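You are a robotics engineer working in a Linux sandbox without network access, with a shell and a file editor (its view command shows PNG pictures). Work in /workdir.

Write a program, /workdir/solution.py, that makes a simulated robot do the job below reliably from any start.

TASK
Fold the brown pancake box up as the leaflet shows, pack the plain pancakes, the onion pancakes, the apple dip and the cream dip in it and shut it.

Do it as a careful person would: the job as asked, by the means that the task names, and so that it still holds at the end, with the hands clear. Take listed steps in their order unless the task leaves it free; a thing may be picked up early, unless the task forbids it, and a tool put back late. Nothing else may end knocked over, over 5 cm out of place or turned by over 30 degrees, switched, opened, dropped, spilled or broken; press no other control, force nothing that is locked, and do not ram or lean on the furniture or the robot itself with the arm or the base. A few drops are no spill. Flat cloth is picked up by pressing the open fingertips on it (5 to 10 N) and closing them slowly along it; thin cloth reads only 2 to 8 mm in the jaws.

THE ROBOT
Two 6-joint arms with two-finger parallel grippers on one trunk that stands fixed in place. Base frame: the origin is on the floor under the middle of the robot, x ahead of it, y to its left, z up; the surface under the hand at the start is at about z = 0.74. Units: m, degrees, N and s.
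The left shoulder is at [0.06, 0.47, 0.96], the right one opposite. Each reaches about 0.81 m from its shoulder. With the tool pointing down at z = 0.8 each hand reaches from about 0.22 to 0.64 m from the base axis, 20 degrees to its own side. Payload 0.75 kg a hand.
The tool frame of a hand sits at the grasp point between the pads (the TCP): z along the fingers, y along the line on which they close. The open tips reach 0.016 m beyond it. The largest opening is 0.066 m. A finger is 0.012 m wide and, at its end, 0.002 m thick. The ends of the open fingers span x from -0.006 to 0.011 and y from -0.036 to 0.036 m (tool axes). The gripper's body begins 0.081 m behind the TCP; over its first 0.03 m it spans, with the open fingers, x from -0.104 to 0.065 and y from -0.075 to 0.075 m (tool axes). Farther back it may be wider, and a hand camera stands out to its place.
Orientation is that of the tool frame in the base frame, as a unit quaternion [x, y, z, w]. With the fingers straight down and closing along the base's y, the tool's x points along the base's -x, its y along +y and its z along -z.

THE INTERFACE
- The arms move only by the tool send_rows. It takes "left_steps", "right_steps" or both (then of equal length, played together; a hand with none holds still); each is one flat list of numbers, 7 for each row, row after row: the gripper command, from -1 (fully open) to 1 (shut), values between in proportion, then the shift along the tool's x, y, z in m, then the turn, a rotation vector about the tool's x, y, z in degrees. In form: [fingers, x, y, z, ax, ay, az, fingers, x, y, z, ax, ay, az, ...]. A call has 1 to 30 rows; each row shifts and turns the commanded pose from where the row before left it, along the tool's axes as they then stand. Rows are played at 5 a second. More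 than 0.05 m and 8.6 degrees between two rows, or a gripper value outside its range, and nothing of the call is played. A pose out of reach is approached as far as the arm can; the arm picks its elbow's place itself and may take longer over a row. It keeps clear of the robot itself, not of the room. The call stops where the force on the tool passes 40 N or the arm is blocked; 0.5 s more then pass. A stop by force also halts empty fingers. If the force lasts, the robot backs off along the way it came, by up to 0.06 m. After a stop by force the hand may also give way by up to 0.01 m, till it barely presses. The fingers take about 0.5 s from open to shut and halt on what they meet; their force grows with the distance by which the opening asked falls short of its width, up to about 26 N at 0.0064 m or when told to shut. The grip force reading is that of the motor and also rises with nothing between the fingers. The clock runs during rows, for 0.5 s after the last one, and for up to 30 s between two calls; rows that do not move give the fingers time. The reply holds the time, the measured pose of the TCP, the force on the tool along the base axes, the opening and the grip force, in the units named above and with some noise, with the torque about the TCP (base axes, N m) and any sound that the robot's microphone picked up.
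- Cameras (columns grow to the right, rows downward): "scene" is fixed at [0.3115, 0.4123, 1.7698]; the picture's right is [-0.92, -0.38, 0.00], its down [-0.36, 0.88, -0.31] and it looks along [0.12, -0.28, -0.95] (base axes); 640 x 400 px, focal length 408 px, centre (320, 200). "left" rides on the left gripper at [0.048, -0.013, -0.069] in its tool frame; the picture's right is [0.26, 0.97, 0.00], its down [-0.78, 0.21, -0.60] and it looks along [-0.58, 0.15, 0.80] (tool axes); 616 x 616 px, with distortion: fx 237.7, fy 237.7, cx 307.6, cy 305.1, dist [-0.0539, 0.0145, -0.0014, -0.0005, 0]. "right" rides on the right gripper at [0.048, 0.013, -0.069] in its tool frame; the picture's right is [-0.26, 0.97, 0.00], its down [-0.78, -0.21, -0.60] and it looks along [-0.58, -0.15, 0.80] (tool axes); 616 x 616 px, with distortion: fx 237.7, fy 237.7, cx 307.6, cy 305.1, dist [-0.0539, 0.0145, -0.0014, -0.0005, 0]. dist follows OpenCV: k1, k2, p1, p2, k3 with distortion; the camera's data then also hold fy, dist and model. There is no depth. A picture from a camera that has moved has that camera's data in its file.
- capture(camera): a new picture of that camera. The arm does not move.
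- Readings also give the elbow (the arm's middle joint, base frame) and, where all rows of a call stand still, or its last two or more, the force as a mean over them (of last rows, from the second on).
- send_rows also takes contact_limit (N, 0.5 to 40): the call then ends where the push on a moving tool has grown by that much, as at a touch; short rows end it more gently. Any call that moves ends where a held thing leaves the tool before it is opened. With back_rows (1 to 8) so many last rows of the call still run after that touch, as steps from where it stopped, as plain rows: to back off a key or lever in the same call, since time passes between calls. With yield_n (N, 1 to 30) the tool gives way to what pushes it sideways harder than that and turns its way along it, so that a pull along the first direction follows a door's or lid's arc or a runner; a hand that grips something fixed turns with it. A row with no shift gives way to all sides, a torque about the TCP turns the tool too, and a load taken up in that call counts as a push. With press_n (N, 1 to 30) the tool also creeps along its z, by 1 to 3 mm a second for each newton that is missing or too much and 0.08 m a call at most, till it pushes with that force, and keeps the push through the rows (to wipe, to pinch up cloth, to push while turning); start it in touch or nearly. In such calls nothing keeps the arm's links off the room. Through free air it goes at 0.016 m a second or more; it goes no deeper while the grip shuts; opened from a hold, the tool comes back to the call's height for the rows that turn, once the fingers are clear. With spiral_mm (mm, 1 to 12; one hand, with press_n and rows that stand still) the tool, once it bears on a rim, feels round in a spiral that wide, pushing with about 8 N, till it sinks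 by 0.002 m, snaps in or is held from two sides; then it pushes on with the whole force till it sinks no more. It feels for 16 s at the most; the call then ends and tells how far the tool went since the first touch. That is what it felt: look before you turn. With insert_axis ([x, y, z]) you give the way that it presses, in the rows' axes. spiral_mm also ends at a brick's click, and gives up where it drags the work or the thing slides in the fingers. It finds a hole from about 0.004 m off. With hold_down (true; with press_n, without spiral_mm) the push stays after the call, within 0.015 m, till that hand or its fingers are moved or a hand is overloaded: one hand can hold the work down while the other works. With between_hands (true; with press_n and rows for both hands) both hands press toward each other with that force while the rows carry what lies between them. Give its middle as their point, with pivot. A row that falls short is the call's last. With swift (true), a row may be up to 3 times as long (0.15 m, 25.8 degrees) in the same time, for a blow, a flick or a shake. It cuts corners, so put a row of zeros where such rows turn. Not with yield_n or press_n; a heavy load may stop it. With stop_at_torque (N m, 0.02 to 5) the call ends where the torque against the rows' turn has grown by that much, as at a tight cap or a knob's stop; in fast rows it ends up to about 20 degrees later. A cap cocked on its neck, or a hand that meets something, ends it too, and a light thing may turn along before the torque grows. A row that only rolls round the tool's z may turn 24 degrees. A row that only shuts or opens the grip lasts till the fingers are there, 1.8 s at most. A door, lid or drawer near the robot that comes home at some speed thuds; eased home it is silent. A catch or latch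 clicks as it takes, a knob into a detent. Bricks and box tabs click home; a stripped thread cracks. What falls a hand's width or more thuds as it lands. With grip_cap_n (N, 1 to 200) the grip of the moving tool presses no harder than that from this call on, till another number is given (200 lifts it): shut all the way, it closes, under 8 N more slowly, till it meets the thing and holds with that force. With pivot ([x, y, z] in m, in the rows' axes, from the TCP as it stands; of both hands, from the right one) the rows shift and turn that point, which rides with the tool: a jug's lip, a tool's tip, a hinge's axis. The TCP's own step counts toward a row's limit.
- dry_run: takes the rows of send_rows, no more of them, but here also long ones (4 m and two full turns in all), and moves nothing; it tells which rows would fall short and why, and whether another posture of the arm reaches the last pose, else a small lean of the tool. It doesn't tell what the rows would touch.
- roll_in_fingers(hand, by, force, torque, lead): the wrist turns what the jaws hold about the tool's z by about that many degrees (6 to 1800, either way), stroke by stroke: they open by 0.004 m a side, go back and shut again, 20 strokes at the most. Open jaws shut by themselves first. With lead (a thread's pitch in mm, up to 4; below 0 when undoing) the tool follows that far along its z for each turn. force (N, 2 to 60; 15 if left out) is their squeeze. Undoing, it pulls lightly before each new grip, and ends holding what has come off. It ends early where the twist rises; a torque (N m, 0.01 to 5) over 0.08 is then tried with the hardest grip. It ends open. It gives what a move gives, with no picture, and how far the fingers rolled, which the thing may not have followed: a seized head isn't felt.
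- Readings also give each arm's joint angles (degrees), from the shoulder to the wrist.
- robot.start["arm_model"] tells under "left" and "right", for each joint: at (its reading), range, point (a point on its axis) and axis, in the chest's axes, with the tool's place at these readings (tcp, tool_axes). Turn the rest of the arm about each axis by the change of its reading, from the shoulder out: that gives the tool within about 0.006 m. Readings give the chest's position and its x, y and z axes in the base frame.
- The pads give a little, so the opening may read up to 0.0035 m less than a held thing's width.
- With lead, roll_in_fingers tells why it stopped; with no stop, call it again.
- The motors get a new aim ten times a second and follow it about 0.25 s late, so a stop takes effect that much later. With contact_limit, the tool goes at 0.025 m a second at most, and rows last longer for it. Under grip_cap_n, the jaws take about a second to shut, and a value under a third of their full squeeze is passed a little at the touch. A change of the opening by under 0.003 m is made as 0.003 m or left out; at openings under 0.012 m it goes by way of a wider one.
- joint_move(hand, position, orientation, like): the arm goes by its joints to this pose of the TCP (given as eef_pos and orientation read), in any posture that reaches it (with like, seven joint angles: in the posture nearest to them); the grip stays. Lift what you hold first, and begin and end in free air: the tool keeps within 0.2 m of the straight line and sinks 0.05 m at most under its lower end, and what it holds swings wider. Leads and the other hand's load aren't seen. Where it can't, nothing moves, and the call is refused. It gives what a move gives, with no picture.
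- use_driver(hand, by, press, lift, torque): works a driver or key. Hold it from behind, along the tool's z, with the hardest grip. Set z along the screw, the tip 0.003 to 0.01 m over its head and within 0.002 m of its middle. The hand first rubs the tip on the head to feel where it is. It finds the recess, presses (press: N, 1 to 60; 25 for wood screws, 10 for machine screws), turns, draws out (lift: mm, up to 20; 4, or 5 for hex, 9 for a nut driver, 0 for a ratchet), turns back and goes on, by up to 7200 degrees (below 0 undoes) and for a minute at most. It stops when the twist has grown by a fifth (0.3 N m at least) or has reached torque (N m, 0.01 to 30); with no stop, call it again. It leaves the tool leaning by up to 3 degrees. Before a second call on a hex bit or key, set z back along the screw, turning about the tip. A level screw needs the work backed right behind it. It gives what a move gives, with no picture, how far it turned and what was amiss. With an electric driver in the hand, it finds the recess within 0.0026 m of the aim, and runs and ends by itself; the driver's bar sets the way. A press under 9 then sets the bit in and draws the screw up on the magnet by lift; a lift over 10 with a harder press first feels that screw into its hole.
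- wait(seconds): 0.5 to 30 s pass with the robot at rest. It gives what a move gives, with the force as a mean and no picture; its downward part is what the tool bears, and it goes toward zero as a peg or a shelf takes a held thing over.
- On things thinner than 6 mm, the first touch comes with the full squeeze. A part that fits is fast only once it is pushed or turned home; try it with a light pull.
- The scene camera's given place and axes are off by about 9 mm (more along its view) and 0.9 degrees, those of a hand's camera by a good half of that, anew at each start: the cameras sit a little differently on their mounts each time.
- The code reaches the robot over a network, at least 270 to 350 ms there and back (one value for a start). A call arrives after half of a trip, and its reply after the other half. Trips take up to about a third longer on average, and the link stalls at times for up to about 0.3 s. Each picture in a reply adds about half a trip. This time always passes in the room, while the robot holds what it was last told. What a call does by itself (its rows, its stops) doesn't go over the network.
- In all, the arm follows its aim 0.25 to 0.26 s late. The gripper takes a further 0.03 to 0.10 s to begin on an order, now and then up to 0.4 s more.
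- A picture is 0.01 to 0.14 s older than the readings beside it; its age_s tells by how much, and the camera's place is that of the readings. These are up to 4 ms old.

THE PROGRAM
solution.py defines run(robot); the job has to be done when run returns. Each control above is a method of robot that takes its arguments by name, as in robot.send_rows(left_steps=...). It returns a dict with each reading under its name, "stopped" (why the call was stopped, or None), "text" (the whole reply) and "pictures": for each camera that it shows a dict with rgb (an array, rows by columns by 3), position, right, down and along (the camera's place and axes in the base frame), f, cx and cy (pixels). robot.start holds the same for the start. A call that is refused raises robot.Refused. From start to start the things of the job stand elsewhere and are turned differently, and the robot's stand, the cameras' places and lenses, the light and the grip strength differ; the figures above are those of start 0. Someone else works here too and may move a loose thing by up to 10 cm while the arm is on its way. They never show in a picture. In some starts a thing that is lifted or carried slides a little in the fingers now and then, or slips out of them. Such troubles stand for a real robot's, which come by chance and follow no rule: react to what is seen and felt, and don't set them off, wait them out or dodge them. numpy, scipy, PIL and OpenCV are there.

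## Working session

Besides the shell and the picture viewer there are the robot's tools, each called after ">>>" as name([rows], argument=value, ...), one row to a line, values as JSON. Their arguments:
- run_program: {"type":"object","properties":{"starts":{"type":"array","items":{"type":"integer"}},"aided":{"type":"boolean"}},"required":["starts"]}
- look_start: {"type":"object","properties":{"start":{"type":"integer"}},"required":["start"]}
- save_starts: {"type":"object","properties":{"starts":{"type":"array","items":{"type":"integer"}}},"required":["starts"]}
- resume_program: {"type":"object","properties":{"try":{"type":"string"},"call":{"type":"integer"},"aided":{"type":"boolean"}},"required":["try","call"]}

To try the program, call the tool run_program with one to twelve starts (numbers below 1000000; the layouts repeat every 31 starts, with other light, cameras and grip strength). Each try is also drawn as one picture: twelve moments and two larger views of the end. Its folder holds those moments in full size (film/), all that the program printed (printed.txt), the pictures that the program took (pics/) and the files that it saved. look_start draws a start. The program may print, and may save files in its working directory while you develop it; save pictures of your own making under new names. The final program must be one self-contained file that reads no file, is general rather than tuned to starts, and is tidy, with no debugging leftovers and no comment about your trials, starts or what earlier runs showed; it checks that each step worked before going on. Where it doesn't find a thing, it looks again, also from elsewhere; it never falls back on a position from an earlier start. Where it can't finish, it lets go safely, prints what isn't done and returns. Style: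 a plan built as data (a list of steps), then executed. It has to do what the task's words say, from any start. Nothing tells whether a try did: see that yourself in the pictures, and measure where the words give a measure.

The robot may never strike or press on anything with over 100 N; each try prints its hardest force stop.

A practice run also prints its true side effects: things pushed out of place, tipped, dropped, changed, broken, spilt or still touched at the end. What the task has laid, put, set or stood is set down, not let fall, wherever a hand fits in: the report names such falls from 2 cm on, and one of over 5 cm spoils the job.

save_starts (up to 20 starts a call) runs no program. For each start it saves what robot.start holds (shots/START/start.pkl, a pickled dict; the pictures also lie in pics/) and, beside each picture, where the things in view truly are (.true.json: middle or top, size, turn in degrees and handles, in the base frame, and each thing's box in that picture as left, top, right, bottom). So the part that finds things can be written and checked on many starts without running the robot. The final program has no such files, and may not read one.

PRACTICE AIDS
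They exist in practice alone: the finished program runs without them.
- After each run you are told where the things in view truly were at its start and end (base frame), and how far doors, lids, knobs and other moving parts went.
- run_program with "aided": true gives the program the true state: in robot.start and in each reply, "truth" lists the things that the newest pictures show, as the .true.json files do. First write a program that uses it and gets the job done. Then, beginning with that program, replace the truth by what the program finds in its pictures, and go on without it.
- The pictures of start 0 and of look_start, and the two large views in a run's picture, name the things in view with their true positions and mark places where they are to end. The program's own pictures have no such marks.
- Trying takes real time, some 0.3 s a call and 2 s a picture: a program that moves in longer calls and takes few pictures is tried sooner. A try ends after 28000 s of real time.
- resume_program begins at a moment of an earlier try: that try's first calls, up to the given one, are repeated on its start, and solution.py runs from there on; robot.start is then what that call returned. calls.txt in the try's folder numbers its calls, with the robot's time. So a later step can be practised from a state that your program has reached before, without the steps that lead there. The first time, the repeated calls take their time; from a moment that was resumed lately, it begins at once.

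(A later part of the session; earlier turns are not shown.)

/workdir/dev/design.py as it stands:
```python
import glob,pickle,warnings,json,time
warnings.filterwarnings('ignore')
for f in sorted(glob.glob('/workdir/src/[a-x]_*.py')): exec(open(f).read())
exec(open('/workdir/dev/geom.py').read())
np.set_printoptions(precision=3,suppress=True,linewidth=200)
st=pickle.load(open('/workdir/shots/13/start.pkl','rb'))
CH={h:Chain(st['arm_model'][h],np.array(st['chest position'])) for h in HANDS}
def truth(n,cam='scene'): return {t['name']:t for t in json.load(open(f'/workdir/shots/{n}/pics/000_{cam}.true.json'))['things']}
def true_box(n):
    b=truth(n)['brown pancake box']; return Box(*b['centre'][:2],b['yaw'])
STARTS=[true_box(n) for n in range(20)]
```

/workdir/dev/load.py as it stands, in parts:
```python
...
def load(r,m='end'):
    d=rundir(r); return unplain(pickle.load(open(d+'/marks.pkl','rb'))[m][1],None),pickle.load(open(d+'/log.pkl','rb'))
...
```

```bash
cd /workdir; cat src/d_see.py src/e_job.py src/f_fold.py
```

```text
# ---------------------------------------------------------------- seeing

def camera_pose(picture):
    axes = orthonormal(np.column_stack([picture["right"], picture["down"], picture["along"]]))
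    return np.array(picture["position"], float), axes


class View:
    """A picture with its camera; q holds the joint angles of the arm that carries it."""

    def __init__(self, picture, q=None):
        self.q = q
        self.place, self.axes = camera_pose(picture)
        self.focal = np.array([picture["f"], picture.get("fy", picture["f"])])
        self.centre = np.array([picture["cx"], picture["cy"]])
        self.lens = np.array(picture.get("dist", np.zeros(5)), float)
        self.rgb = cv2.GaussianBlur(picture["rgb"].astype(np.float32), (0, 0), 0.7)
        self.light = self.rgb.mean(2)
        self.redness = (self.rgb[..., 0] - self.rgb[..., 1]) / (3 * self.light + 10)

    def carried(self, chain, mount):
        p, R = chain.pose(self.q)
        self.place, self.axes = p + R @ mount[0], R @ mount[1]
        return self

    def project(self, points):
        local = (np.asarray(points) - self.place) @ self.axes
        x, y = np.moveaxis(local[..., :2] / np.maximum(local[..., 2:], 1e-3), -1, 0)
        k1, k2, p1, p2, k3 = self.lens
        r2 = np.minimum(x * x + y * y, 4.0)
        radial = 1 + r2 * (k1 + r2 * (k2 + r2 * k3))
        u, v = x * radial + 2 * p1 * x * y + p2 * (r2 + 2 * x * x), y * radial + p1 * (r2 + 2 * y * y) + 2 * p2 * x * y
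        return np.clip(np.stack([u, v], -1) * self.focal + self.centre, -1e5, 1e5)

    def sample(self, image, pixels, outside=np.nan):
        return map_coordinates(image, [pixels[..., 1], pixels[..., 0]], order=1, cval=outside)


def edge_samples(name, spacing=5.0):
    """Points along a panel's outline, with the outward normal at each (flat coordinates, mm)."""
    corners = np.array(PANELS[name][3], float)
    following = np.roll(corners, -1, 0)
    sense = np.sign((corners[:, 0] * following[:, 1] - corners[:, 1] * following[:, 0]).sum())
    points, normals = [], []
    for a, b in zip(corners, following):
        n = int(np.linalg.norm(b - a) / spacing)
        for k in range(n):
            points.append([*(a + (b - a) * (k + 0.5) / n), CARD / 2])
            normals.append([*(sense * unit(b - a)[::-1] * [1, -1]), 0])
    return np.array(points), np.array(normals)


SAMPLES = {name: edge_samples(name) for name in PANELS}


def silhouette(view, box):
    """The box's outline as it should show: panel names, flat points (m), pixels and outward directions."""
    covered = np.zeros(view.light.shape, np.uint8)
    found = []
    for name, (points, normals) in SAMPLES.items():
        R, t = box.placing(name)
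        world = points * MM @ R.T + t
        ahead = (world - view.place) @ view.axes[:, 2] > 0.02
        if not ahead.any():
            continue
        points, normals, world = points[ahead], normals[ahead], world[ahead]
        pixels = view.project(world)
        cv2.fillPoly(covered, [np.round(pixels).astype(np.int32)], 1)
        along = view.project(world + np.cross(UP, normals) * MM @ R.T) - pixels
        out = along[:, ::-1] * [1, -1] / (np.linalg.norm(along, axis=1, keepdims=True) + 1e-9)
        out *= np.sign(((view.project(world + normals * MM @ R.T) - pixels) * out).sum(1))[:, None]
        face = np.sign(((view.project(world + R[:, 2] * MM) - pixels) * out).sum(1))
        flat = (points + np.outer(face, UP) * CARD / 2) * MM
        found.append((np.full(len(flat), name), flat, view.project(flat @ R.T + t), out))
    names, flat, pixels, out = (np.concatenate(part) for part in zip(*found))
    free = np.all([view.sample(covered, pixels + out * d, 1) == 0 for d in (2.5, 6)], 0)
    return names[free], flat[free], pixels[free], out[free]


class Edges:
    """Where brown card gives way to the green table, near the outline that a box should have."""

    def __init__(self, view, box, reach):
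        names, flat, pixels, out = silhouette(view, box)
        offsets = np.arange(-reach - 4, reach + 4.1, 0.5)
        lines = pixels[:, None] + out[:, None] * offsets[:, None]
        red, light = view.sample(view.redness, lines), view.sample(view.light, lines, 0)
        inner, outer = (red[:, :-16] + red[:, 3:-13]) / 2, (red[:, 13:-3] + red[:, 16:]) / 2
        before, after, middle = red[:, 8:-8], red[:, 9:-7], (inner + outer) / 2
        lit = np.minimum(light[:, :-16], light[:, 16:]) > 45
        step = lit & (inner - outer > 0.06) & (inner - outer < 0.19) & (before > middle) & (after <= middle)
        distance = np.where(step, offsets[8:-8] + 0.5 * (before - middle) / np.where(step, before - after, 1), np.inf)
        nearest = distance[np.arange(len(distance)), np.abs(distance).argmin(1)] if len(distance) else np.zeros(0)
        hit = np.isfinite(nearest)
        self.view, self.expected = view, names
        self.names, self.flat, self.out = names[hit], flat[hit], out[hit]
        self.pixels = pixels[hit] + self.out * nearest[hit, None]
        self.groups = {name: self.names == name for name in set(self.names)}

    def misfit(self, box):
        world = np.zeros_like(self.flat)
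        for name, group in self.groups.items():
            R, t = box.placing(name)
            world[group] = self.flat[group] @ R.T + t
        return ((self.view.project(world) - self.pixels) * self.out).sum(1)


def fit_outline(views, model, spread, reaches):
    """Fit values, each about as large as its spread, for which model(values) gives the box that the views show."""
    spread = np.array(spread, float)
    x = np.zeros(len(spread))
    for reach in reaches:
        box = model(x * spread)
        edges = [Edges(view, box, reach) for view in views]
        width = max(reach / 6, 0.7)

        def residuals(x):
            box = model(x * spread)
            r = np.concatenate([e.misfit(box) for e in edges]) / width
            return np.r_[0.5 * np.sign(r) * np.sqrt(np.log1p(r * r)), x]

        result = least_squares(residuals, x, method="lm", max_nfev=12 * (len(x) + 1), xtol=1e-3, ftol=1e-4)
        x = result.x
    box = model(x * spread)
    good = np.concatenate([e.names[np.abs(e.misfit(box)) < 1.5] for e in edges])
    doubt = np.sqrt(np.diag(np.linalg.inv(result.jac.T @ result.jac))) * spread
    return x * spread, doubt, good


def find_blank(view):
    """A rough place of the flat blank, and the share of its outline that shows there."""
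    cell, corner, half = 0.004, np.array([-0.25, -0.55]), 90
    grid = np.stack(np.meshgrid(*[np.arange(n) * cell + c for n, c in zip((330, 390), corner)], indexing="ij"), -1)
    pixels = view.project(np.dstack([grid, np.full(grid.shape[:2], TABLE)]))
    red, light = view.sample(view.redness, pixels, 0), view.sample(view.light, pixels, 0)
    work = (np.abs(grid - [0.42, 0.2]) < [0.2, 0.42]).all(2)
    lit = light > 0.6 * np.percentile(light[work], 70)
    level = np.percentile(red[work & lit], 15)
    kind = (lit * np.select([red < level + 0.06, red < level + 0.21], [-1.0, 1.0])).astype(np.float32)
    best = (-np.inf, None)
    for yaw in range(-180, 180, 2):
        shape = np.zeros((2 * half + 1, 2 * half + 1), np.uint8)
        for name in PANELS:
            corners = Box(0, 0, yaw).outline(name)[:, 1::-1] / cell + half
            cv2.fillPoly(shape, [np.round(corners).astype(np.int32)], 1)
        ring = np.ones((7, 7), np.uint8)
        band = 2.0 * shape - cv2.erode(shape, ring) - cv2.dilate(shape, ring)
        score = cv2.matchTemplate(kind, band.astype(np.float32), cv2.TM_CCORR) / np.abs(band).sum()
        i = np.unravel_index(score.argmax(), score.shape)
        if score[i] > best[0]:
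            best = (score[i], Box(*(corner + (np.array(i) + half) * cell), yaw))
    return best[1], best[0]


def calibrate(arm, views, box):
    """Fit the arm's joint offsets, its height and its camera's mount, and the flat blank's place, to pictures."""
    def model(x):
        arm.chain = arm.told.corrected(x[:6], UP * x[6] * MM)
        arm.mount = (arm.told_mount[0] + x[7:10] * MM, from_rotvec(x[10:13]) @ arm.told_mount[1])
        for view in views:
            view.carried(arm.chain, arm.mount)
        return box.but(x=box.x + x[13] * MM, y=box.y + x[14] * MM, yaw=box.yaw + x[15])

    spread = [0.7, 0.7, 0.7, 3, 3, 3, 4, 4, 4, 4, 0.5, 0.5, 0.5, 20, 20, 4]
    x, doubt, good = fit_outline(views, model, spread, (40, 30, 20, 12, 6, 3, 3))
    return model(x), x, doubt, good


# ---------------------------------------------------------------- the job

REST = {"left": Pose([0.30, 0.56, 0.96], pointing(0, 90, -90), FULL_GAP),
        "right": Pose([0.33, -0.25, 0.99], pointing(0, 90, -90), FULL_GAP)}

# Where each hand looks at the flat blank from: shift (m), height (m), azimuth, dip and roll.
LOOKS = {"left": [(-0.06, 0.0, 0.20, 0, 90, -90), (0.02, -0.10, 0.15, 70, 90, -90), (0.03, 0.0, 0.13, 30, 55, 90),
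                  (0.10, 0.08, 0.17, -150, 90, -90), (0.02, 0.14, 0.15, -80, 90, -90), (0.0, 0.05, 0.12, -90, 50, 180),
                  (0.03, 0.0, 0.13, -80, 55, 90), (0.0, 0.04, 0.13, 150, 70, 90)],
         "right": [(0.0, -0.02, 0.20, 90, 90, -90), (0.05, -0.05, 0.16, 135, 90, -90), (0.0, 0.06, 0.22, 20, 55, 135),
                   (-0.04, -0.02, 0.15, 50, 90, -90), (0.05, 0.08, 0.12, 100, 40, 0), (0.0, 0.10, 0.15, 90, 40, 90)]}


class Job:
    def __init__(self, robot):
        self.robot = robot
        self.left, self.right = Arm(robot, "left"), Arm(robot, "right")
        self.box = None

    def scene(self):
        return View(self.robot.capture(camera="scene")["pictures"]["scene"])

    def survey(self, arm, centre):
        """Look at the blank from all sides, to learn the arm's errors and the blank's place as this arm finds it."""
        poses = [Pose([centre[0] + x, centre[1] + y, TABLE + height], pointing(*angles), FULL_GAP)
                 for x, y, height, *angles in LOOKS[arm.name]]
        arm.anchor(poses[0])
        views = []
        for pose in poses:
            arm.travel(pose, rest=2)
            views.append(arm.look())
        rough, share = find_blank(views[0])
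        box, x, doubt, good = calibrate(arm, views, rough)
        print(arm.name, "share", share, "x", x, "\n doubt", doubt, len(good), "box", box.x, box.y, box.yaw)
        arm.settle(FULL_GAP, arm.aim)
        return box

    def find_box(self):
        rough, share = find_blank(View(self.robot.start["pictures"]["scene"]))
        self.box = self.survey(self.left, (np.clip(rough.x, 0.36, 0.42), rough.y))
        self.left.travel(REST["left"])
        seen = self.survey(self.right, (0.36, 0.0))
        twist = self.box.yaw - seen.yaw
        foot = self.right.chain.points[0]
        shift = self.box.at(0, 0) - foot - turn(UP, twist) @ (seen.at(0, 0) - foot)
        self.right.chain = self.right.chain.corrected(np.eye(6)[0] * twist * self.right.chain.axes[0, 2], shift)
        self.right.settle(FULL_GAP, self.right.aim)
        print("twist", twist, "shift", shift * 1e3)
        self.right.travel(REST["right"])


# ---------------------------------------------------------------- folding

BENCH = Box(0.405, 0.29, -82)  # where the box is worked on
PAD = np.array([2.5, 0.0, 6.0]) * MM


def sprung(angle):
    """Where a crease comes to rest after it has been bent so far."""
    return 0.572 * max(angle - 12.6, 0)


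def flat(x, y, z=0.0):
    return np.array([x, y, z]) * MM


def aloft(pose, height=115):
    return pose.but(shift=UP * max(TABLE + height * MM - pose.place[2], 0))


def prying(box, panel, edge, slope, azimuth, dip, gap, depth=13):
    """The lower finger under a panel: its pad at the panel's edge, or its tip on the face once that is steeper."""
    inset = depth * (slope > dip)
    spot = np.array(edge) - np.multiply(PANELS[panel][1], inset)
    return Pose(box.on(panel, *spot, 0), box.pointing(azimuth, dip), gap, fingertip(-1, gap) - flat(0, 0, depth - inset))


class Folder(Job):
    def steer(self, way, **options):
        """Lead the left hand through pairs of the box's state and the hand's pose."""
        self.left.move(*[pose for _, pose in way], **options)
        self.box = way[-1][0]

    def lead(self, panel, grasp, *states, lift=0):
        """Take the box through these states by a panel that the left hand holds."""
        way = [(self.box, None)]
        for state in states:
            way += [(box, box.carry(panel, grasp).but(shift=UP * lift * MM)) for box in way[-1][0].toward(state)]
        self.steer(way[1:])

    def approach(self, pose, run_up, ahead=0):
        """Bring the left hand to a pose from above the walls, the last part along its fingers."""
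        above = aloft(pose.backed(run_up))
        self.left.travel(above.but(shift=self.box.axes @ flat(0, -ahead)))
        self.left.move(above, pose.backed(run_up), pose, step=14)

    def retreat(self, run_up):
        back = self.left.goal.backed(run_up)
        self.left.move(back, aloft(back), step=16)

    def locate(self, *panels, views=None, spread=8):
        """Look where the box stands and how far these panels are folded."""
        old = self.box

        def model(x):
            return old.but({p: old.folds[p] + a for p, a in zip(panels, x[3:])},
                           x=old.x + x[0] * MM, y=old.y + x[1] * MM, yaw=old.yaw + x[2])

        x, doubt, good = fit_outline(views or [self.left.look()], model, [spread, spread, spread / 2] + [8] * len(panels),
                                     (30, 20, 12, 6, 3))
        self.box = model(x)
        print("locate", x, doubt, len(good), {p: round(self.box.folds[p]) for p in panels})

    def pinch_up(self, panel, edge, azimuth, side, gap, force, angle=52):
        """Raise a flat flap between one fingertip at its edge and one pressed down at its crease."""
        arm, inward, shove = self.left, heading(azimuth), 3
        level = np.degrees((CARD - 0.3) / gap)

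        def grasp(depth, height, tilt, push=0):
            axes = turn(np.cross(inward, UP), tilt) @ frame(-UP, inward * side)
            return Pose(flat(*edge, height) + inward * depth * MM, axes, gap, fingertip(-side, gap), -UP * push)

        def pose(*values):
            return self.box.carry("floor", grasp(*values))

        arm.travel(pose(-8, 50, 8))
        arm.move(pose(-8, 3, 8), step=10)
        arm.move(pose(-6, 0, 8), pose(shove, 0, 8), pose(shove, 0, level), pose(shove, 0, level, 1.7 * force),
                 step=2.5, rest=1)
        arm.grip(0, rows=5, cap=force)
        self.box = self.box.shifted(*inward[:2] * shove)
        say("pinched")
        shut = grasp(0, 0, level, 1.7 * force).but(gap=0)
        self.lead(panel, shut, self.box.but({panel: angle}))
        say("raised")
        self.lead(panel, shut, self.box.but({panel: sprung(angle) + 4}))
        say("eased")
        arm.play([(arm.goal.but(gap=FULL_GAP, push=-UP * 5), arm.q_goal)] * 3, grip_cap_n=200)
        arm.move(arm.goal.backed(20).but(shift=UP * 0.005), arm.goal.backed(20).but(shift=UP * 0.06), step=12)
        say("off")

    def raise_back_wall(self):
        arm, ear = self.left, "left back ear"
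        self.spot = flat(-136, 106, CARD / 2)
        grasp = self.ear_grasp
        self.pinch_up(ear, (-EAR_EDGE, 94), 0, -1, 60, 6)
        slant = np.clip(self.box.yaw + 125, 0, 40)
        arm.travel(self.box.but({ear: 42}).carry(ear, grasp(slant, 40)).backed(50).but(shift=UP * 0.04))
        self.locate(ear)
        around = self.box.but({ear: 42}).carry(ear, grasp(slant, 36))
        arm.move(around.backed(50), around, step=10)
        say("around")
        arm.grip(0, rows=4)
        self.box = self.box.but({ear: 41})
        self.locate(ear)
        x, y, z = self.box.local(arm.point(PAD))
        self.spot = flat(-EAR_CREASE - np.hypot(x + EAR_CREASE, z - CARD / 2), y, CARD / 2)
        say(f"gripped {self.spot * 1e3}")
        far = max(self.box.outline(name)[:, 0].max() for name in PANELS)
        turned = self.box.but({ear: 42}, y=BENCH.y, yaw=BENCH.yaw)
        turned.x = min(BENCH.x, turned.x + far - turned.outline("tuck")[:, 0].max())
        self.lead(ear, grasp(slant), turned, lift=2)
        if slant < 40:
            arm.grip(12)
            arm.move(turned.carry(ear, grasp(40, 12)))
            arm.grip(0)
        say("turned")
        for wall, angle in [(10, 40), (25, 27), (45, 7), (62, 0)]:
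            self.lead(ear, grasp(40), turned.but({"back wall": wall, ear: angle}), lift=4)
            say(f"{wall} {angle}")
        self.lead(ear, grasp(40), self.box.but(x=BENCH.x), lift=4)
        self.hold()
        mark("upright")
        self.lead(ear, grasp(40), *[self.box.but({"back wall": w, ear: e}) for w, e in [(110, 0), (128, -6), (110, 0), (72, 4)]], lift=2)
        say("eased")
        arm.grip(30)
        back = arm.goal.backed(60)
        arm.move(back, aloft(back.but(shift=self.box.axes @ flat(0, -100))))
        say("released")

    def ear_grasp(self, slant, gap=0):
        return Pose(self.spot, pointing(-slant, 0), gap, PAD)

    def hold(self):
        """Press the flat right end of the box down with the right hand."""
        pose = Pose(self.box.at(205, -22, CARD), self.box.pointing(165, 58, 90), 60, TIP - flat(5, 0))
        self.right.travel(pose.backed(60).but(shift=UP * 0.06))
        self.right.move(pose.but(shift=UP * 0.005))
        self.right.move(pose, pose.but(push=-UP * 14), step=2.5, rest=1)
        say("hold", self.right)

    def unhold(self):
        pose = self.right.goal.but(push=(0, 0, 0))
        self.right.move(pose, pose.but(shift=UP * 0.02), step=7)
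        self.right.move(pose.backed(60).but(shift=UP * 0.06))

    def stroke(self, panel, pose_at, *folds, step=4):
        """Push a panel through these folds; pose_at gives the hand's pose for each state of the box."""
        boxes = [self.box.but({panel: fold}) for a, b in zip(folds, folds[1:]) for fold in sweep(a, b, step)]
        self.steer([(box, pose_at(box)) for box in boxes])

    def behind_wall(self, wall):
        """Where the fingertip has to be to push a long wall inward, for each state of the box."""
        def front(box):
            fold = box.folds[wall]
            return prying(box, wall, (55, -WALL_EDGE), fold, 90, ramp(fold, [30, 60, 90, 130], [76, 80, 85, 72]), 44)

        def back(box):
            fold = box.folds[wall]
            axes = box.pointing(ramp(fold, [95, 122], [-12, -25]), ramp(fold, [95, 122, 134], [25, 55, 68]))
            spot = ramp(fold, [120, 134], [-135, -78]), ramp(fold, [120, 134], [212, 123])
            return Pose(box.on(wall, *spot, ramp(fold, [95, 122], [-9, -3])), axes, 0)

        return {"front wall": front, "back wall": back}[wall]

    def push_wall(self, wall, start, end, force=0):
        pose_at = self.behind_wall(wall)
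        if wall == "front wall":
            self.approach(pose_at(self.box.but({wall: start})).but(shift=self.box.axes @ flat(0, -8)), 0)
        else:
            self.approach(pose_at(self.box.but({wall: start})), 110)
        say("behind")
        self.stroke(wall, pose_at, start, end, step=3)
        if force:
            self.left.move(self.left.goal.but(push=-UP * force), rest=3)
        say("bent")
        self.stroke(wall, pose_at, end, 92)
        self.stroke(wall, pose_at, 92, 74, step=2)
        say("eased")
        self.box = self.box.but({wall: 86})
        self.retreat(30 if wall == "front wall" else 110)

    def swing_ear(self, end):
        ear, s = f"left {end} ear", {"front": -1, "back": 1}[end]

        def pose_at(box):
            fold = box.folds[ear]
            azimuth, dip = (ramp(fold, [0, 150], ends) for ends in {"front": [(-5, -22), (64, 58)], "back": [(-10, 38), (43, 60)]}[end])
            away = ramp(fold, [0, 50], [12, 4])
            return Pose(box.on(ear, -150, s * 85, -away), box.pointing(azimuth, dip), 0)

        start = -22
        self.approach(pose_at(self.box.but({ear: start})), 70, 80 * (end == 'back'))
        say("behind")
        self.stroke(ear, pose_at, start, 147, step=5)
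        self.left.grip(0)
        say("swung")
        self.stroke(ear, pose_at, 147, 70, step=4)
        say("eased")
        self.box = self.box.but({ear: 88})
        self.retreat(70)
```

```bash
cd /workdir; cat ex/e.py ex/g.py ex/f.py; cat dev/harness.py mk.py dev/mock.py; cat runs/038_start13/printed.txt | head -80
```

```text
def look(j,*p):
    j.left.travel(Pose(j.box.at(-110,-90,160),j.box.pointing(60,80,0),66),rest=1); j.locate(*p)
def fork(j,bx,bz,dip,gap,y=-20):
    return Pose(j.box.at(bx,y,bz),j.box.pointing(0,dip,180,10),gap,fingertip(-1,gap))
def arc(c,r,a): return (c[0]-r*cos(a),c[1]+r*sin(a))
def side(j):
    L=j.left; O=(-103.3,1.5)
    j.approach(fork(j,-245,10,42,0),30)
    L.move(fork(j,-224,13,42,0),step=6); say('under')
    for a,r,gap in [(15,114,0),(30,107,0),(50,105,30),(75,105,55),(102,105,60)]:
        a0=np.degrees(np.arctan2(j.box.local(L.goal.place)[2]-O[1],O[0]-j.box.local(L.goal.place)[0])); r0=np.hypot(*(j.box.local(L.goal.place)[[0,2]]-O)); g0=L.goal.gap
        L.move(*[fork(j,*arc(O,ramp(b,[a0,a],[r0,r]),b),42,ramp(b,[a0,a],[g0,gap])) for b in sweep(a0,a,4)[1:]]); say(f'raise {a}')
    mark('raised')
    for p in [(-68,92,42,58),(-62,72,55,54),(-62,57,68,47),(-66,45,78,41),(-72,37,85,34),(-80,31,90,26),(-88,28,90,18)]:
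        L.move(fork(j,*p),step=4,rest=1); say(f'roll {p}'); 
        if p[1] in (72,45,31): L.look()
    mark('rolled')
    L.move(fork(j,-95,25,90,10),step=3,rest=2); say('closed')
    L.grip(0); say('squeezed'); L.look(); mark('squeezed')
    L.grip(30); say('open'); j.retreat(60); say('off'); j.scene(); say('scene')
def main(j):
    j.push_wall('back wall',68,146,22); look(j,'back wall'); mark('back')
    j.swing_ear('back'); j.swing_ear('front'); mark('swung')
    j.push_wall('back wall',72,93); look(j,'front wall','back wall','left inner'); j.push_wall('front wall',72,93)
    mark('ears'); side(j)
def fork(j,bx,bz,dip,gap,y=-20,lean=10):
    return Pose(j.box.at(bx,y,bz),j.box.pointing(0,dip,180,lean),gap,fingertip(-1,gap))
def arc(c,r,a): return (c[0]-r*cos(a),c[1]+r*sin(a))
def main(j):
    L=j.left; O=(-103.3,1.5)
    j.approach(fork(j,-245,10,42,0),30)
    L.move(fork(j,-224,13,42,0),step=6)
    L.move(*[fork(j,*arc(O,ramp(a,[6,15,30],[121,114,106]),a),ramp(a,[50,102],[42,22]),0) for a in sweep(6,102,4)]); say('raised')
    for bx,bz,dip in [(-69,93,18),(-64,83,16),(-63,77,16)]:
        L.move(fork(j,bx,bz,dip,0),step=4,rest=1); say(f'over {bx} {bz}')
    mark('over')
    for bx,bz,f in [(-62,75,8),(-61,74,14),(-60,73,20),(-58,72,24),(-56,71,24)]:
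        L.move(fork(j,bx,bz,16,0).but(push=-UP*f),step=3,rest=1); say(f'iron {bx} {bz} {f}')
    L.look()
    L.move(fork(j,-59,76,16,0),fork(j,-75,90,16,0),fork(j,-120,100,20,0),step=5); say('off')
    L.move(fork(j,-150,115,28,66),step=10); say('open'); mark('ironed')
    for ax,az,dip,gap in [(-145,38,30,66),(-125,42,35,66),(-112,45,45,62),(-105.5,45,55,55),(-105.5,40,68,47),(-105.5,36,78,41),(-105.5,33,85,34),(-105.5,30,90,26),(-105.5,28,90,18),(-105.5,26,90,10)]:
        L.move(fork(j,ax+gap*sin(dip),az+gap*cos(dip),dip,gap),step=5,rest=1); say(f'roll {ax} {az} {gap}')
    L.grip(0); say('squeezed'); L.look(); mark('squeezed')
    L.grip(30); say('open'); j.retreat(60); say('off')
def fork(j,bx,bz,dip,gap,y=-28):
    return Pose(j.box.at(bx,y,bz),j.box.pointing(0,dip,180),gap,fingertip(-1,gap))
def arc(c,r,a): return (c[0]-r*cos(a),c[1]+r*sin(a))
def main(j):
    j.box=j.box.shifted(2,5); j.box.folds.update({'back wall':74,'front wall':79,'left front ear':98,'left back ear':98,'left inner':21})
    L=j.left; O=(-103.3,1.5)
    j.approach(fork(j,-245,10,42,0),30)
    L.move(fork(j,-222,11,42,0),step=6); say('under')
    for a,r,gap in [(15,114,0),(30,107,0),(50,105,30),(75,105,55),(104,105,60)]:
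        a0=np.degrees(np.arctan2(j.box.local(L.goal.place)[2]-O[1],O[0]-j.box.local(L.goal.place)[0])); r0=np.hypot(*(j.box.local(L.goal.place)[[0,2]]-O)); g0=L.goal.gap
        L.move(*[fork(j,*arc(O,ramp(b,[a0,a],[r0,r]),b),42,ramp(b,[a0,a],[g0,gap])) for b in sweep(a0,a,4)[1:]]); say(f'raise {a}')
    mark('raised')
    for p in [(-60,92,48,60),(-54,69,65,56),(-54,57,72,54),(-57,45,78,49),(-63,35,85,42),(-72,28,90,33),(-84,25,90,21)]:
        L.move(fork(j,*p),step=4,rest=1); say(f'roll {p}'); 
        if p[1] in (69,45,28): L.look()
    mark('rolled')
    L.move(fork(j,-95,25,90,10),step=3,rest=2); say('closed')
    L.grip(0); say('squeezed'); L.look(); mark('squeezed')
    L.grip(30); say('open'); j.retreat(60); say('off'); j.scene(); say('scene')
# ======== dev harness
import pickle,base64,zlib,re as _re
np.set_printoptions(precision=2,suppress=True,linewidth=220)
class Logged:
    def __init__(s,robot,base):
        s._r=robot; s.start=robot.start; s.Refused=robot.Refused; s.log=[('start',{},robot.start)]; s.n=base; s.T={}; s.seen=[]; s.clock=robot.start.get('clock',0); s.upd(robot.start)
    def upd(s,r):
        s.clock=r.get('clock',s.clock)
        if 'truth' in r: s.seen=[]
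        for t in r.get('truth',[]): n=t['name'].replace('brown pancake box','').strip() or 'box'; s.T[n]=t; s.seen.append(n)
    def __getattr__(s,name):
        f=getattr(s._r,name)
        def call(**kw):
            r=f(**kw); s.n+=1; s.log.append((name,kw,r)); s.upd(r)
            if r.get('stopped'): print(f'#{s.n} STOP',r['stopped'][:200])
            for l in r.get('text','').splitlines():
                if _re.search('reach|sound|click|heard|thud',l) and name!='capture': print(f'#{s.n} NOTE',l[:200])
            return r
        return call
def plain(o):
    if isinstance(o,Logged): return '@robot'
    if type(o).__name__ in ('Arm','Chain','Pose','Box','Job','Folder','Packer','Tub'): return {'@':type(o).__name__,**{k:plain(v) for k,v in vars(o).items()}}
    if isinstance(o,dict): return {k:plain(v) for k,v in o.items()}
    if isinstance(o,(list,tuple)): return type(o)(plain(v) for v in o)
    return None if type(o).__name__=='View' else o
def unplain(o,robot):
    if isinstance(o,str) and o=='@robot': return robot
    if isinstance(o,dict) and '@' in o:
        x=object.__new__(TOP() if o['@'] in ('Job','Folder','Packer') else globals()[o['@']]); vars(x).update({k:unplain(v,robot) for k,v in o.items() if k!='@'}); return x
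    if isinstance(o,dict): return {k:unplain(v,robot) for k,v in o.items()}
    if isinstance(o,(list,tuple)): return type(o)(unplain(v,robot) for v in o)
    return o
MARKS={}; J=None
def TOP(): return globals().get('Packer',Folder)
def mark(name): MARKS[name]=(J.robot.n,plain(J)); print(f'== {name} #{J.robot.n} t={J.robot.clock:.0f}',state())
def true_box():
    b=J.robot.T['box']; return Box(*b['centre'][:2],b['yaw'],{n:tf(n) for n in PANELS})
def tf(n):
    n={'tuck':'tuck flap'}.get(n,n).replace('outer','outer wall').replace('inner','inner wall').replace('rim','wall top').replace('wing','lid wing')
    return J.robot.T.get(n,{}).get('now',0.0)
def state():
    r=J.robot
    if 'box' not in r.T or J.box is None: return ''
    b=r.T['box']; d=J.box.local([*b['centre'][:2],0])
    return f"d({d[0]:.0f},{d[1]:.0f},{(b['yaw']-J.box.yaw+180)%360-180:.0f}) "+(f"tilt{b['tilt']} " if b['tilt'] else '')+' '.join(f"{''.join(w[0] for w in n.split())}={r.T[n]['now']:.0f}" for n in r.seen if abs(r.T[n].get('now',0))>1.5)
def say(label,arm=None):
    a=arm or J.left; B=J.box.axes; f=lambda v,k=0: '('+','.join(f'{x:.{k}f}' for x in v)+')'
    print(f"#{J.robot.n} {label} {a.name[0]}{f(J.box.local(a.point(a.goal.at)))} e{f(a.miss@B/MM,1)} F{f(a.force@B)} op{a.opening:.1f} |",state())
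def run(robot):
    global J
    base,saved=pickle.loads(zlib.decompress(base64.b64decode(STATE))) if STATE else (0,None)
    robot=Logged(robot,base); J=unplain(saved,robot) if saved else TOP()(robot)
    try: main(J)
    except Trouble as e: print('TROUBLE',e)
    finally: mark('end'); pickle.dump(robot.log,open('log.pkl','wb')); pickle.dump(MARKS,open('marks.pkl','wb'))
#!/usr/bin/env python3
# mk.py exp.py [run mark]
import sys,glob,pickle,base64,zlib,py_compile
src=''.join(open(f).read() for f in sorted(glob.glob('/workdir/src/[a-y]_*.py')))
state=None
if len(sys.argv)>2:
    d=glob.glob(f'/workdir/runs/{sys.argv[2]}*')[0]; m=pickle.load(open(d+'/marks.pkl','rb'))[sys.argv[3]]
    state=base64.b64encode(zlib.compress(pickle.dumps(m))).decode(); print('resume',d.split('/')[-1],'call',m[0])
open('/workdir/solution.py','w').write(src+f'STATE={state!r}\n'+open('/workdir/dev/harness.py').read()+open(sys.argv[1]).read())
py_compile.compile('/workdir/solution.py',doraise=True)
# mock.py exp.py start | run mark : kinematic dry run with clearance checks (perception stubbed)
import sys,io,contextlib,os
ARGS=sys.argv[1:]
exec(open('/workdir/dev/load.py').read())
class Refused(Exception): pass
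class Mock:
    Refused=Refused
    def __init__(s,start):
        s.start=start; s.st={k:v for k,v in start.items() if k!='truth'}; s.st['text']=''; s.ch={h:Chain(start['arm_model'][h],np.array(start['chest position'])) for h in HANDS}
        s.cmd={h:(np.array(s.st[h+'_eef_pos']),Rotation.from_quat(s.st[h+'_orientation']).as_matrix()) for h in HANDS}
        s.q={h:np.array(s.st[h+'_joint angles'])[MOVING_JOINTS] for h in HANDS}
    def put(s,h,p,R,like=None):
        q,m=s.ch[h].solve(p,R,s.q[h] if like is None else like)
        if m>0.002: print('MOCK: out of reach',h,p,m,q.round(0))
        if like is None and np.abs(q-s.q[h]).max()>22: print('MOCK: joint jump',h,s.q[h].round(0),q.round(0))
        s.q[h]=q; s.cmd[h]=(p,R); a=getattr(J,h); qq=a.q_goal if like is None else q; p,R=s.ch[h].pose(qq)
        s.st[h+'_eef_pos']=list(p); s.st[h+'_orientation']=list(Rotation.from_matrix(R).as_quat()); s.st[h+'_joint angles']=list(np.insert(qq,2,0))
    def send_rows(s,**kw):
        for h in s.ch:
            if h+'_steps' in kw:
                rows=np.reshape(kw[h+'_steps'],(-1,7)); assert len(rows)<=30
                for r in rows:
                    assert np.linalg.norm(r[1:4])<=0.05 and np.linalg.norm(r[4:])<=8.6,r
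                    p,R=s.cmd[h]; s.put(h,p+R@r[1:4],R@from_rotvec(r[4:])); s.st[h+'_opening']=max((1-r[0])*0.033,0.0022)
        s.st['clock']+=0.8+0.2*len(rows); return dict(s.st)
    def joint_move(s,hand,position,orientation,like=None):
        s.put(hand,np.array(position),Rotation.from_quat(orientation).as_matrix(),np.array(like)[MOVING_JOINTS]); return dict(s.st)
    def capture(s,camera): return dict(stopped=None,pictures=s.start['pictures'])
    def wait(s,seconds): return dict(s.st)
from scipy.spatial import cKDTree
LIM=float(os.environ.get('LIM',8)); WAY=None
def check(arm,items):
    worst={}; Q=[]; other=J.right if arm is J.left else J.left; O=cKDTree(arm_cloud(other.chain,other.name,other.q_goal,other.goal.gap)[0])
    for k,(box,gap,q) in enumerate(items):
        Q.append(q); W,tag=arm_cloud(arm.chain,arm.name,q,gap); c={}
        if box is not None:
            for n in PANELS:
                d=panel_dist(box,n,W)
                if not TRAVEL: d[tag=='tip']=99
                i=d.argmin(); c[n]=(d[i],tag[i])
            c.update({k_:v for k_,v in clear(arm.chain,arm.name,q,gap,box,PANELS).items() if k_ not in PANELS})
        d=O.query(W)[0]; c['arm']=(d.min()/MM-15,tag[d.argmin()])
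        for n,v in c.items():
            if v[0]<worst.get(n,(LIM,))[0]: worst[n]=(*v,k)
    Q=np.array(Q); L=arm.chain.limits; m=min((Q-L[:,0]).min(),(L[:,1]-Q).min()); q5=np.abs(Q[:,4]).min()
    txt=' '.join(f'{n}:{v[0]:.0f}({v[1]}@{v[2]}/{len(items)})' for n,v in worst.items())+(f' LIMIT {m:.0f} {Q[np.minimum(Q-L[:,0],L[:,1]-Q).min(1).argmin()].round(0)}' if m<8 else '')+(f' Q5 {q5:.0f}' if q5<20 else '')+(f' ELBOW {Q[:,2].min():.0f}' if Q[:,2].min()<35 else '')
    if txt:
        import traceback; fr=[f for f in traceback.extract_stack() if f.filename=='<string>' and f.name not in ('play','move','travel','steer','lead','check','play2','travel2','steer2','grip','<module>','main')]
        print('  !',arm.name[0],'/'.join(f'{f.name}:{f.lineno}' for f in fr[-2:]),txt)
_play=Arm.play; _steer=Folder.steer
def play2(self,track,**kw):
    if WAY is None: items=[(J.box,p.gap,q) for p,q in track]
    else:
        items=[]; k=0
        for p,q in track:
            items.append((WAY[min(k,len(WAY)-1)][0],p.gap,q))
            if k<len(WAY) and np.allclose(p.tcp,WAY[k][1].tcp,atol=1e-6) and np.allclose(p.axes,WAY[k][1].axes,atol=1e-6): k+=1
    if items: check(self,items)
    return _play(self,track,**kw)
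def steer2(self,way,*a,**kw):
    global WAY
    WAY=way
    try: return _steer(self,way,*a,**kw)
    finally: WAY=None
TRAVEL=False; _travel=Arm.travel
def travel2(*a,**k):
    global TRAVEL
    TRAVEL=True
    try: return _travel(*a,**k)
    finally: TRAVEL=False
Arm.travel=travel2; Arm.play=play2; Folder.steer=steer2
exec(open('/workdir/dev/stubs.py').read())
def say(label,arm=None):
    if os.environ.get('V'): a=arm or J.left; print(label,a.q.round(0),J.box.local(a.point()).round(0))
def mark(name): print('==',name,'calls',J.robot.n,'t %.0f'%J.robot.clock)
exec(open(ARGS[0]).read())
if len(ARGS)==3 and '_' in ARGS[1]:
    job,L=load(ARGS[1],ARGS[2]); n=int(ARGS[1].split('start')[1])%31; s0=pickle.load(open(f'/workdir/shots/{n}/start.pkl','rb')); m=Mock(s0); R_=Logged(m,0); J=job; J.robot=R_
    for h in HANDS:
        a=getattr(J,h); a.robot=R_; m.q[h]=a.q.copy(); m.put(h,*a.aim)
    todo=[None]
else: todo=ARGS[1:]
for n in todo:
    if n is not None:
        n=int(n); print('start',n); R_=Logged(Mock(pickle.load(open(f'/workdir/shots/{n}/start.pkl','rb'))),0); J=TOP()(R_); J.box=STARTS[n]
        for h in HANDS: getattr(J,h).anchor(REST[h])
    try: main(J)
    except Trouble as e:
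        import traceback; print('TROUBLE',e,[f'{f.name}:{f.lineno}' for f in traceback.extract_tb(e.__traceback__)][2:])
    mark('end')
#141 raised l(-87,-18,104) e(-5.7,2.1,-1.0) F(-6,-2,5) op0.0 | d(8,10,-0) tilt6 riw=2 lwt=8 liw=27 rwt=3 low=92 lfe=108 row=2 lbe=104
#142 over -69 93 l(-72,-17,92) e(-2.7,2.7,-0.9) F(-2,-5,6) op0.0 | d(7,10,-0) liw=41 lwt=12 lfe=106 low=92 lbe=102
#143 over -64 83 l(-67,-18,83) e(-2.8,1.6,0.4) F(-1,-3,8) op0.0 | d(7,10,-0) liw=54 lwt=15 lfe=105 low=92 lbe=101 fw=82
#144 over -63 77 l(-65,-18,77) e(-2.4,1.6,0.0) F(-1,-4,7) op0.0 | d(7,10,-0) liw=65 lwt=16 lfe=102 low=92 lbe=100 fw=82
== over #144 t=430 d(7,10,-0) liw=65 lwt=16 lfe=102 low=92 lbe=100 fw=82
#145 iron -62 75 8 l(-64,-18,76) e(-2.0,1.9,1.3) F(-2,-6,17) op0.0 | d(7,10,-0) liw=54 lwt=26 lfe=107 low=92 lbe=103 fw=82
#146 iron -61 74 14 l(-62,-18,74) e(-0.6,2.3,-0.2) F(-2,-3,24) op0.0 | d(7,10,-0) liw=37 lwt=51 lfe=107 low=92 lbe=102 fw=82
#147 iron -60 73 20 l(-61,-18,72) e(-0.6,2.0,-0.7) F(1,-2,28) op0.0 | d(7,10,-0) liw=27 lwt=65 lfe=105 low=92 lbe=102 fw=82
#148 iron -58 72 24 l(-60,-18,72) e(-2.4,2.2,-0.2) F(-0,-3,34) op0.0 | d(7,10,-0) liw=22 lwt=68 lfe=106 low=92 lbe=102 fw=82
#149 iron -56 71 24 l(-60,-18,72) e(-4.2,2.3,0.5) F(-4,-2,34) op0.0 | d(7,10,-0) liw=20 lwt=69 lfe=106 low=92 lbe=103 fw=82
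#151 off l(-120,-21,97) e(-0.2,-0.7,-3.5) F(1,-0,-7) op0.0 | d(7,10,-0) liw=32 lwt=38 lfe=82 low=52 lbe=81
#152 open l(-149,-20,113) e(0.9,0.0,-2.2) F(0,1,-6) op65.9 | d(7,10,-0) liw=32 lwt=38 low=47 lfe=82 lbe=79 rbe=-10
== ironed #152 t=444 d(7,10,-0) liw=32 lwt=38 low=47 lfe=82 lbe=79 rbe=-10
#153 roll -145 38 66 l(-112,-22,93) e(0.4,-1.6,-2.2) F(-2,2,4) op65.9 | d(7,10,-0) lwt=44 liw=37 low=51 lfe=82 lbe=80 rbe=-10
#154 roll -125 42 66 l(-86,-20,94) e(0.8,-0.4,-2.3) F(-2,6,-7) op65.9 | d(7,10,-0) liw=38 lwt=45 lfe=84 low=65 lbe=83 rbe=-10
#155 roll -112 45 62 l(-68,-20,86) e(0.0,-0.3,-2.5) F(-3,6,-8) op62.6 | d(7,10,-0) lwt=43 liw=36 lfe=88 low=80 lbe=87 rbe=-10
#156 roll -105.5 45 55 l(-61,-21,75) e(-0.4,-0.7,-1.8) F(-3,7,-5) op54.6 | d(7,10,-0) lwt=47 liw=39 lfe=89 low=88 lbe=90 fw=81
#157 roll -105.5 40 47 l(-60,-20,57) e(1.9,-0.4,-0.6) F(-0,-2,-4) op46.8 | d(7,10,-0) lwt=53 liw=56 lfe=94 low=91 lbe=96 fw=81
#158 roll -105.5 36 41 l(-63,-20,45) e(2.3,0.4,0.8) F(-2,-6,7) op40.5 | d(7,10,-0) lwt=48 liw=78 lfe=93 low=91 lbe=94 fw=81
#159 STOP stopped in row 3 (left hand): the held thing left the tool; the commanded pose is now the measured one
TROUBLE the left arm was held up: stopped in row 3 (left hand): the held thing left the tool; the commanded pose is now the measured one
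== end #159 t=459 d(7,10,-0) liw=94 lwt=46 lfe=90 low=89 lbe=90 fw=81
```

```bash
cd /workdir; cat dev/load.py; python3 - <<'E'
import pickle
L=pickle.load(open('runs/038_start13/log.pkl','rb'))
for i,(n,kw,r) in enumerate(L):
    T={t['name'].replace('brown pancake box','').strip():t for t in r.get('truth',[])}
    print(137+i,n,{k:round(T[k]['now']) for k in ('back wall','front wall','lid') if k in T}, list(r.get('pictures',{})))
for t in L[-1][2]['truth'][:8]: print(t)
E
ls runs/038_start13 runs/038_start13/pics runs/038_start13/film
```

```text
exec(open('/workdir/dev/design.py').read())
STATE=None; exec(open('/workdir/dev/harness.py').read()); np.set_printoptions(precision=3)
def rundir(r): return glob.glob(f'/workdir/runs/{r}*')[0]
def load(r,m='end'):
    d=rundir(r); return unplain(pickle.load(open(d+'/marks.pkl','rb'))[m][1],None),pickle.load(open(d+'/log.pkl','rb'))
def views(job,log,h):
    out=[]; a=getattr(job,h)
    for i,(n,kw,r) in enumerate(log):
        if h+'_eef_pos' in r: a.read(r); last=r
        if n=='capture' and kw['camera']==h:
            class R_:
                def capture(camera): return r
            a.robot=R_; v=a.look(); v.raw=r['pictures'][h]['rgb']; v.opening=a.opening; v.truth=last.get('truth'); v.call=i; out.append(v)
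    return out
137 start {'back wall': 85, 'front wall': 85, 'lid': 1} []
138 send_rows {} []
139 send_rows {} []
140 send_rows {} []
141 send_rows {} []
142 send_rows {} []
143 send_rows {'front wall': 82} []
144 send_rows {'front wall': 82} []
145 send_rows {'front wall': 82} []
146 send_rows {'front wall': 82} []
147 send_rows {'front wall': 82} []
148 send_rows {'front wall': 82} []
149 send_rows {'front wall': 82} []
150 capture {'front wall': 82} ['left']
151 send_rows {} []
152 send_rows {} []
153 send_rows {} []
154 send_rows {} []
155 send_rows {} []
156 send_rows {'front wall': 81} []
157 send_rows {'front wall': 81} []
158 send_rows {'front wall': 81} []
159 send_rows {'front wall': 81} []
{'name': 'brown pancake box', 'centre': [0.41, 0.284, 0.741], 'size': [0.206, 0.138, 0.003], 'yaw': -86.0, 'tilt': 0, 'foot_top_z': [0.74, 0.743]}
{'name': 'plain pancakes', 'centre': [0.478, -0.209, 0.757], 'size': [0.057, 0.057, 0.026], 'yaw': 86.0, 'tilt': 0, 'foot_top_z': [0.744, 0.77]}
{'name': 'brown pancake box inside', 'top': [0.414, 0.285, 0.743], 'size': [0.162, 0.111], 'yaw': -86.0}
{'name': 'onion pancakes', 'centre': [0.578, -0.133, 0.757], 'size': [0.057, 0.057, 0.026], 'yaw': 86.0, 'tilt': 0, 'foot_top_z': [0.744, 0.77]}
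{'name': 'apple dip', 'centre': [0.483, -0.127, 0.757], 'size': [0.055, 0.055, 0.027], 'yaw': 86.0, 'tilt': 0, 'foot_top_z': [0.744, 0.771]}
{'name': 'cream dip', 'centre': [0.573, -0.215, 0.757], 'size': [0.055, 0.055, 0.027], 'yaw': 86.0, 'tilt': 0, 'foot_top_z': [0.744, 0.771]}
{'name': 'brown pancake box right inner wall', 'centre': [0.426, 0.081, 0.741], 'handles': [[0.428, 0.058, 0.741]], 'moves': 'turns', 'axis': [-1.0, -0.08, 0.0], 'pivot': [0.423, 0.112, 0.741], 'now': 0.1, 'shut_open': [90.0, 0.0]}
{'name': 'brown pancake box left inner wall', 'centre': [0.404, 0.363, 0.786], 'handles': [[0.405, 0.348, 0.768]], 'moves': 'turns', 'axis': [1.0, 0.08, 0.0], 'pivot': [0.402, 0.383, 0.809], 'now': 94.3, 'shut_open': [90.0, 0.0]}
runs/038_start13:
calls.txt
film
film.png
log.pkl
marks.pkl
pics
printed.txt
solution.py

runs/038_start13/film:
00_273s.png
01_294s.png
02_315s.png
03_315s.png
04_333s.png
05_351s.png
06_371s.png
07_394s.png
08_418s.png
09_418s.png
10_442s.png
11_459s.png

runs/038_start13/pics:
191_left.json
191_left.png
```

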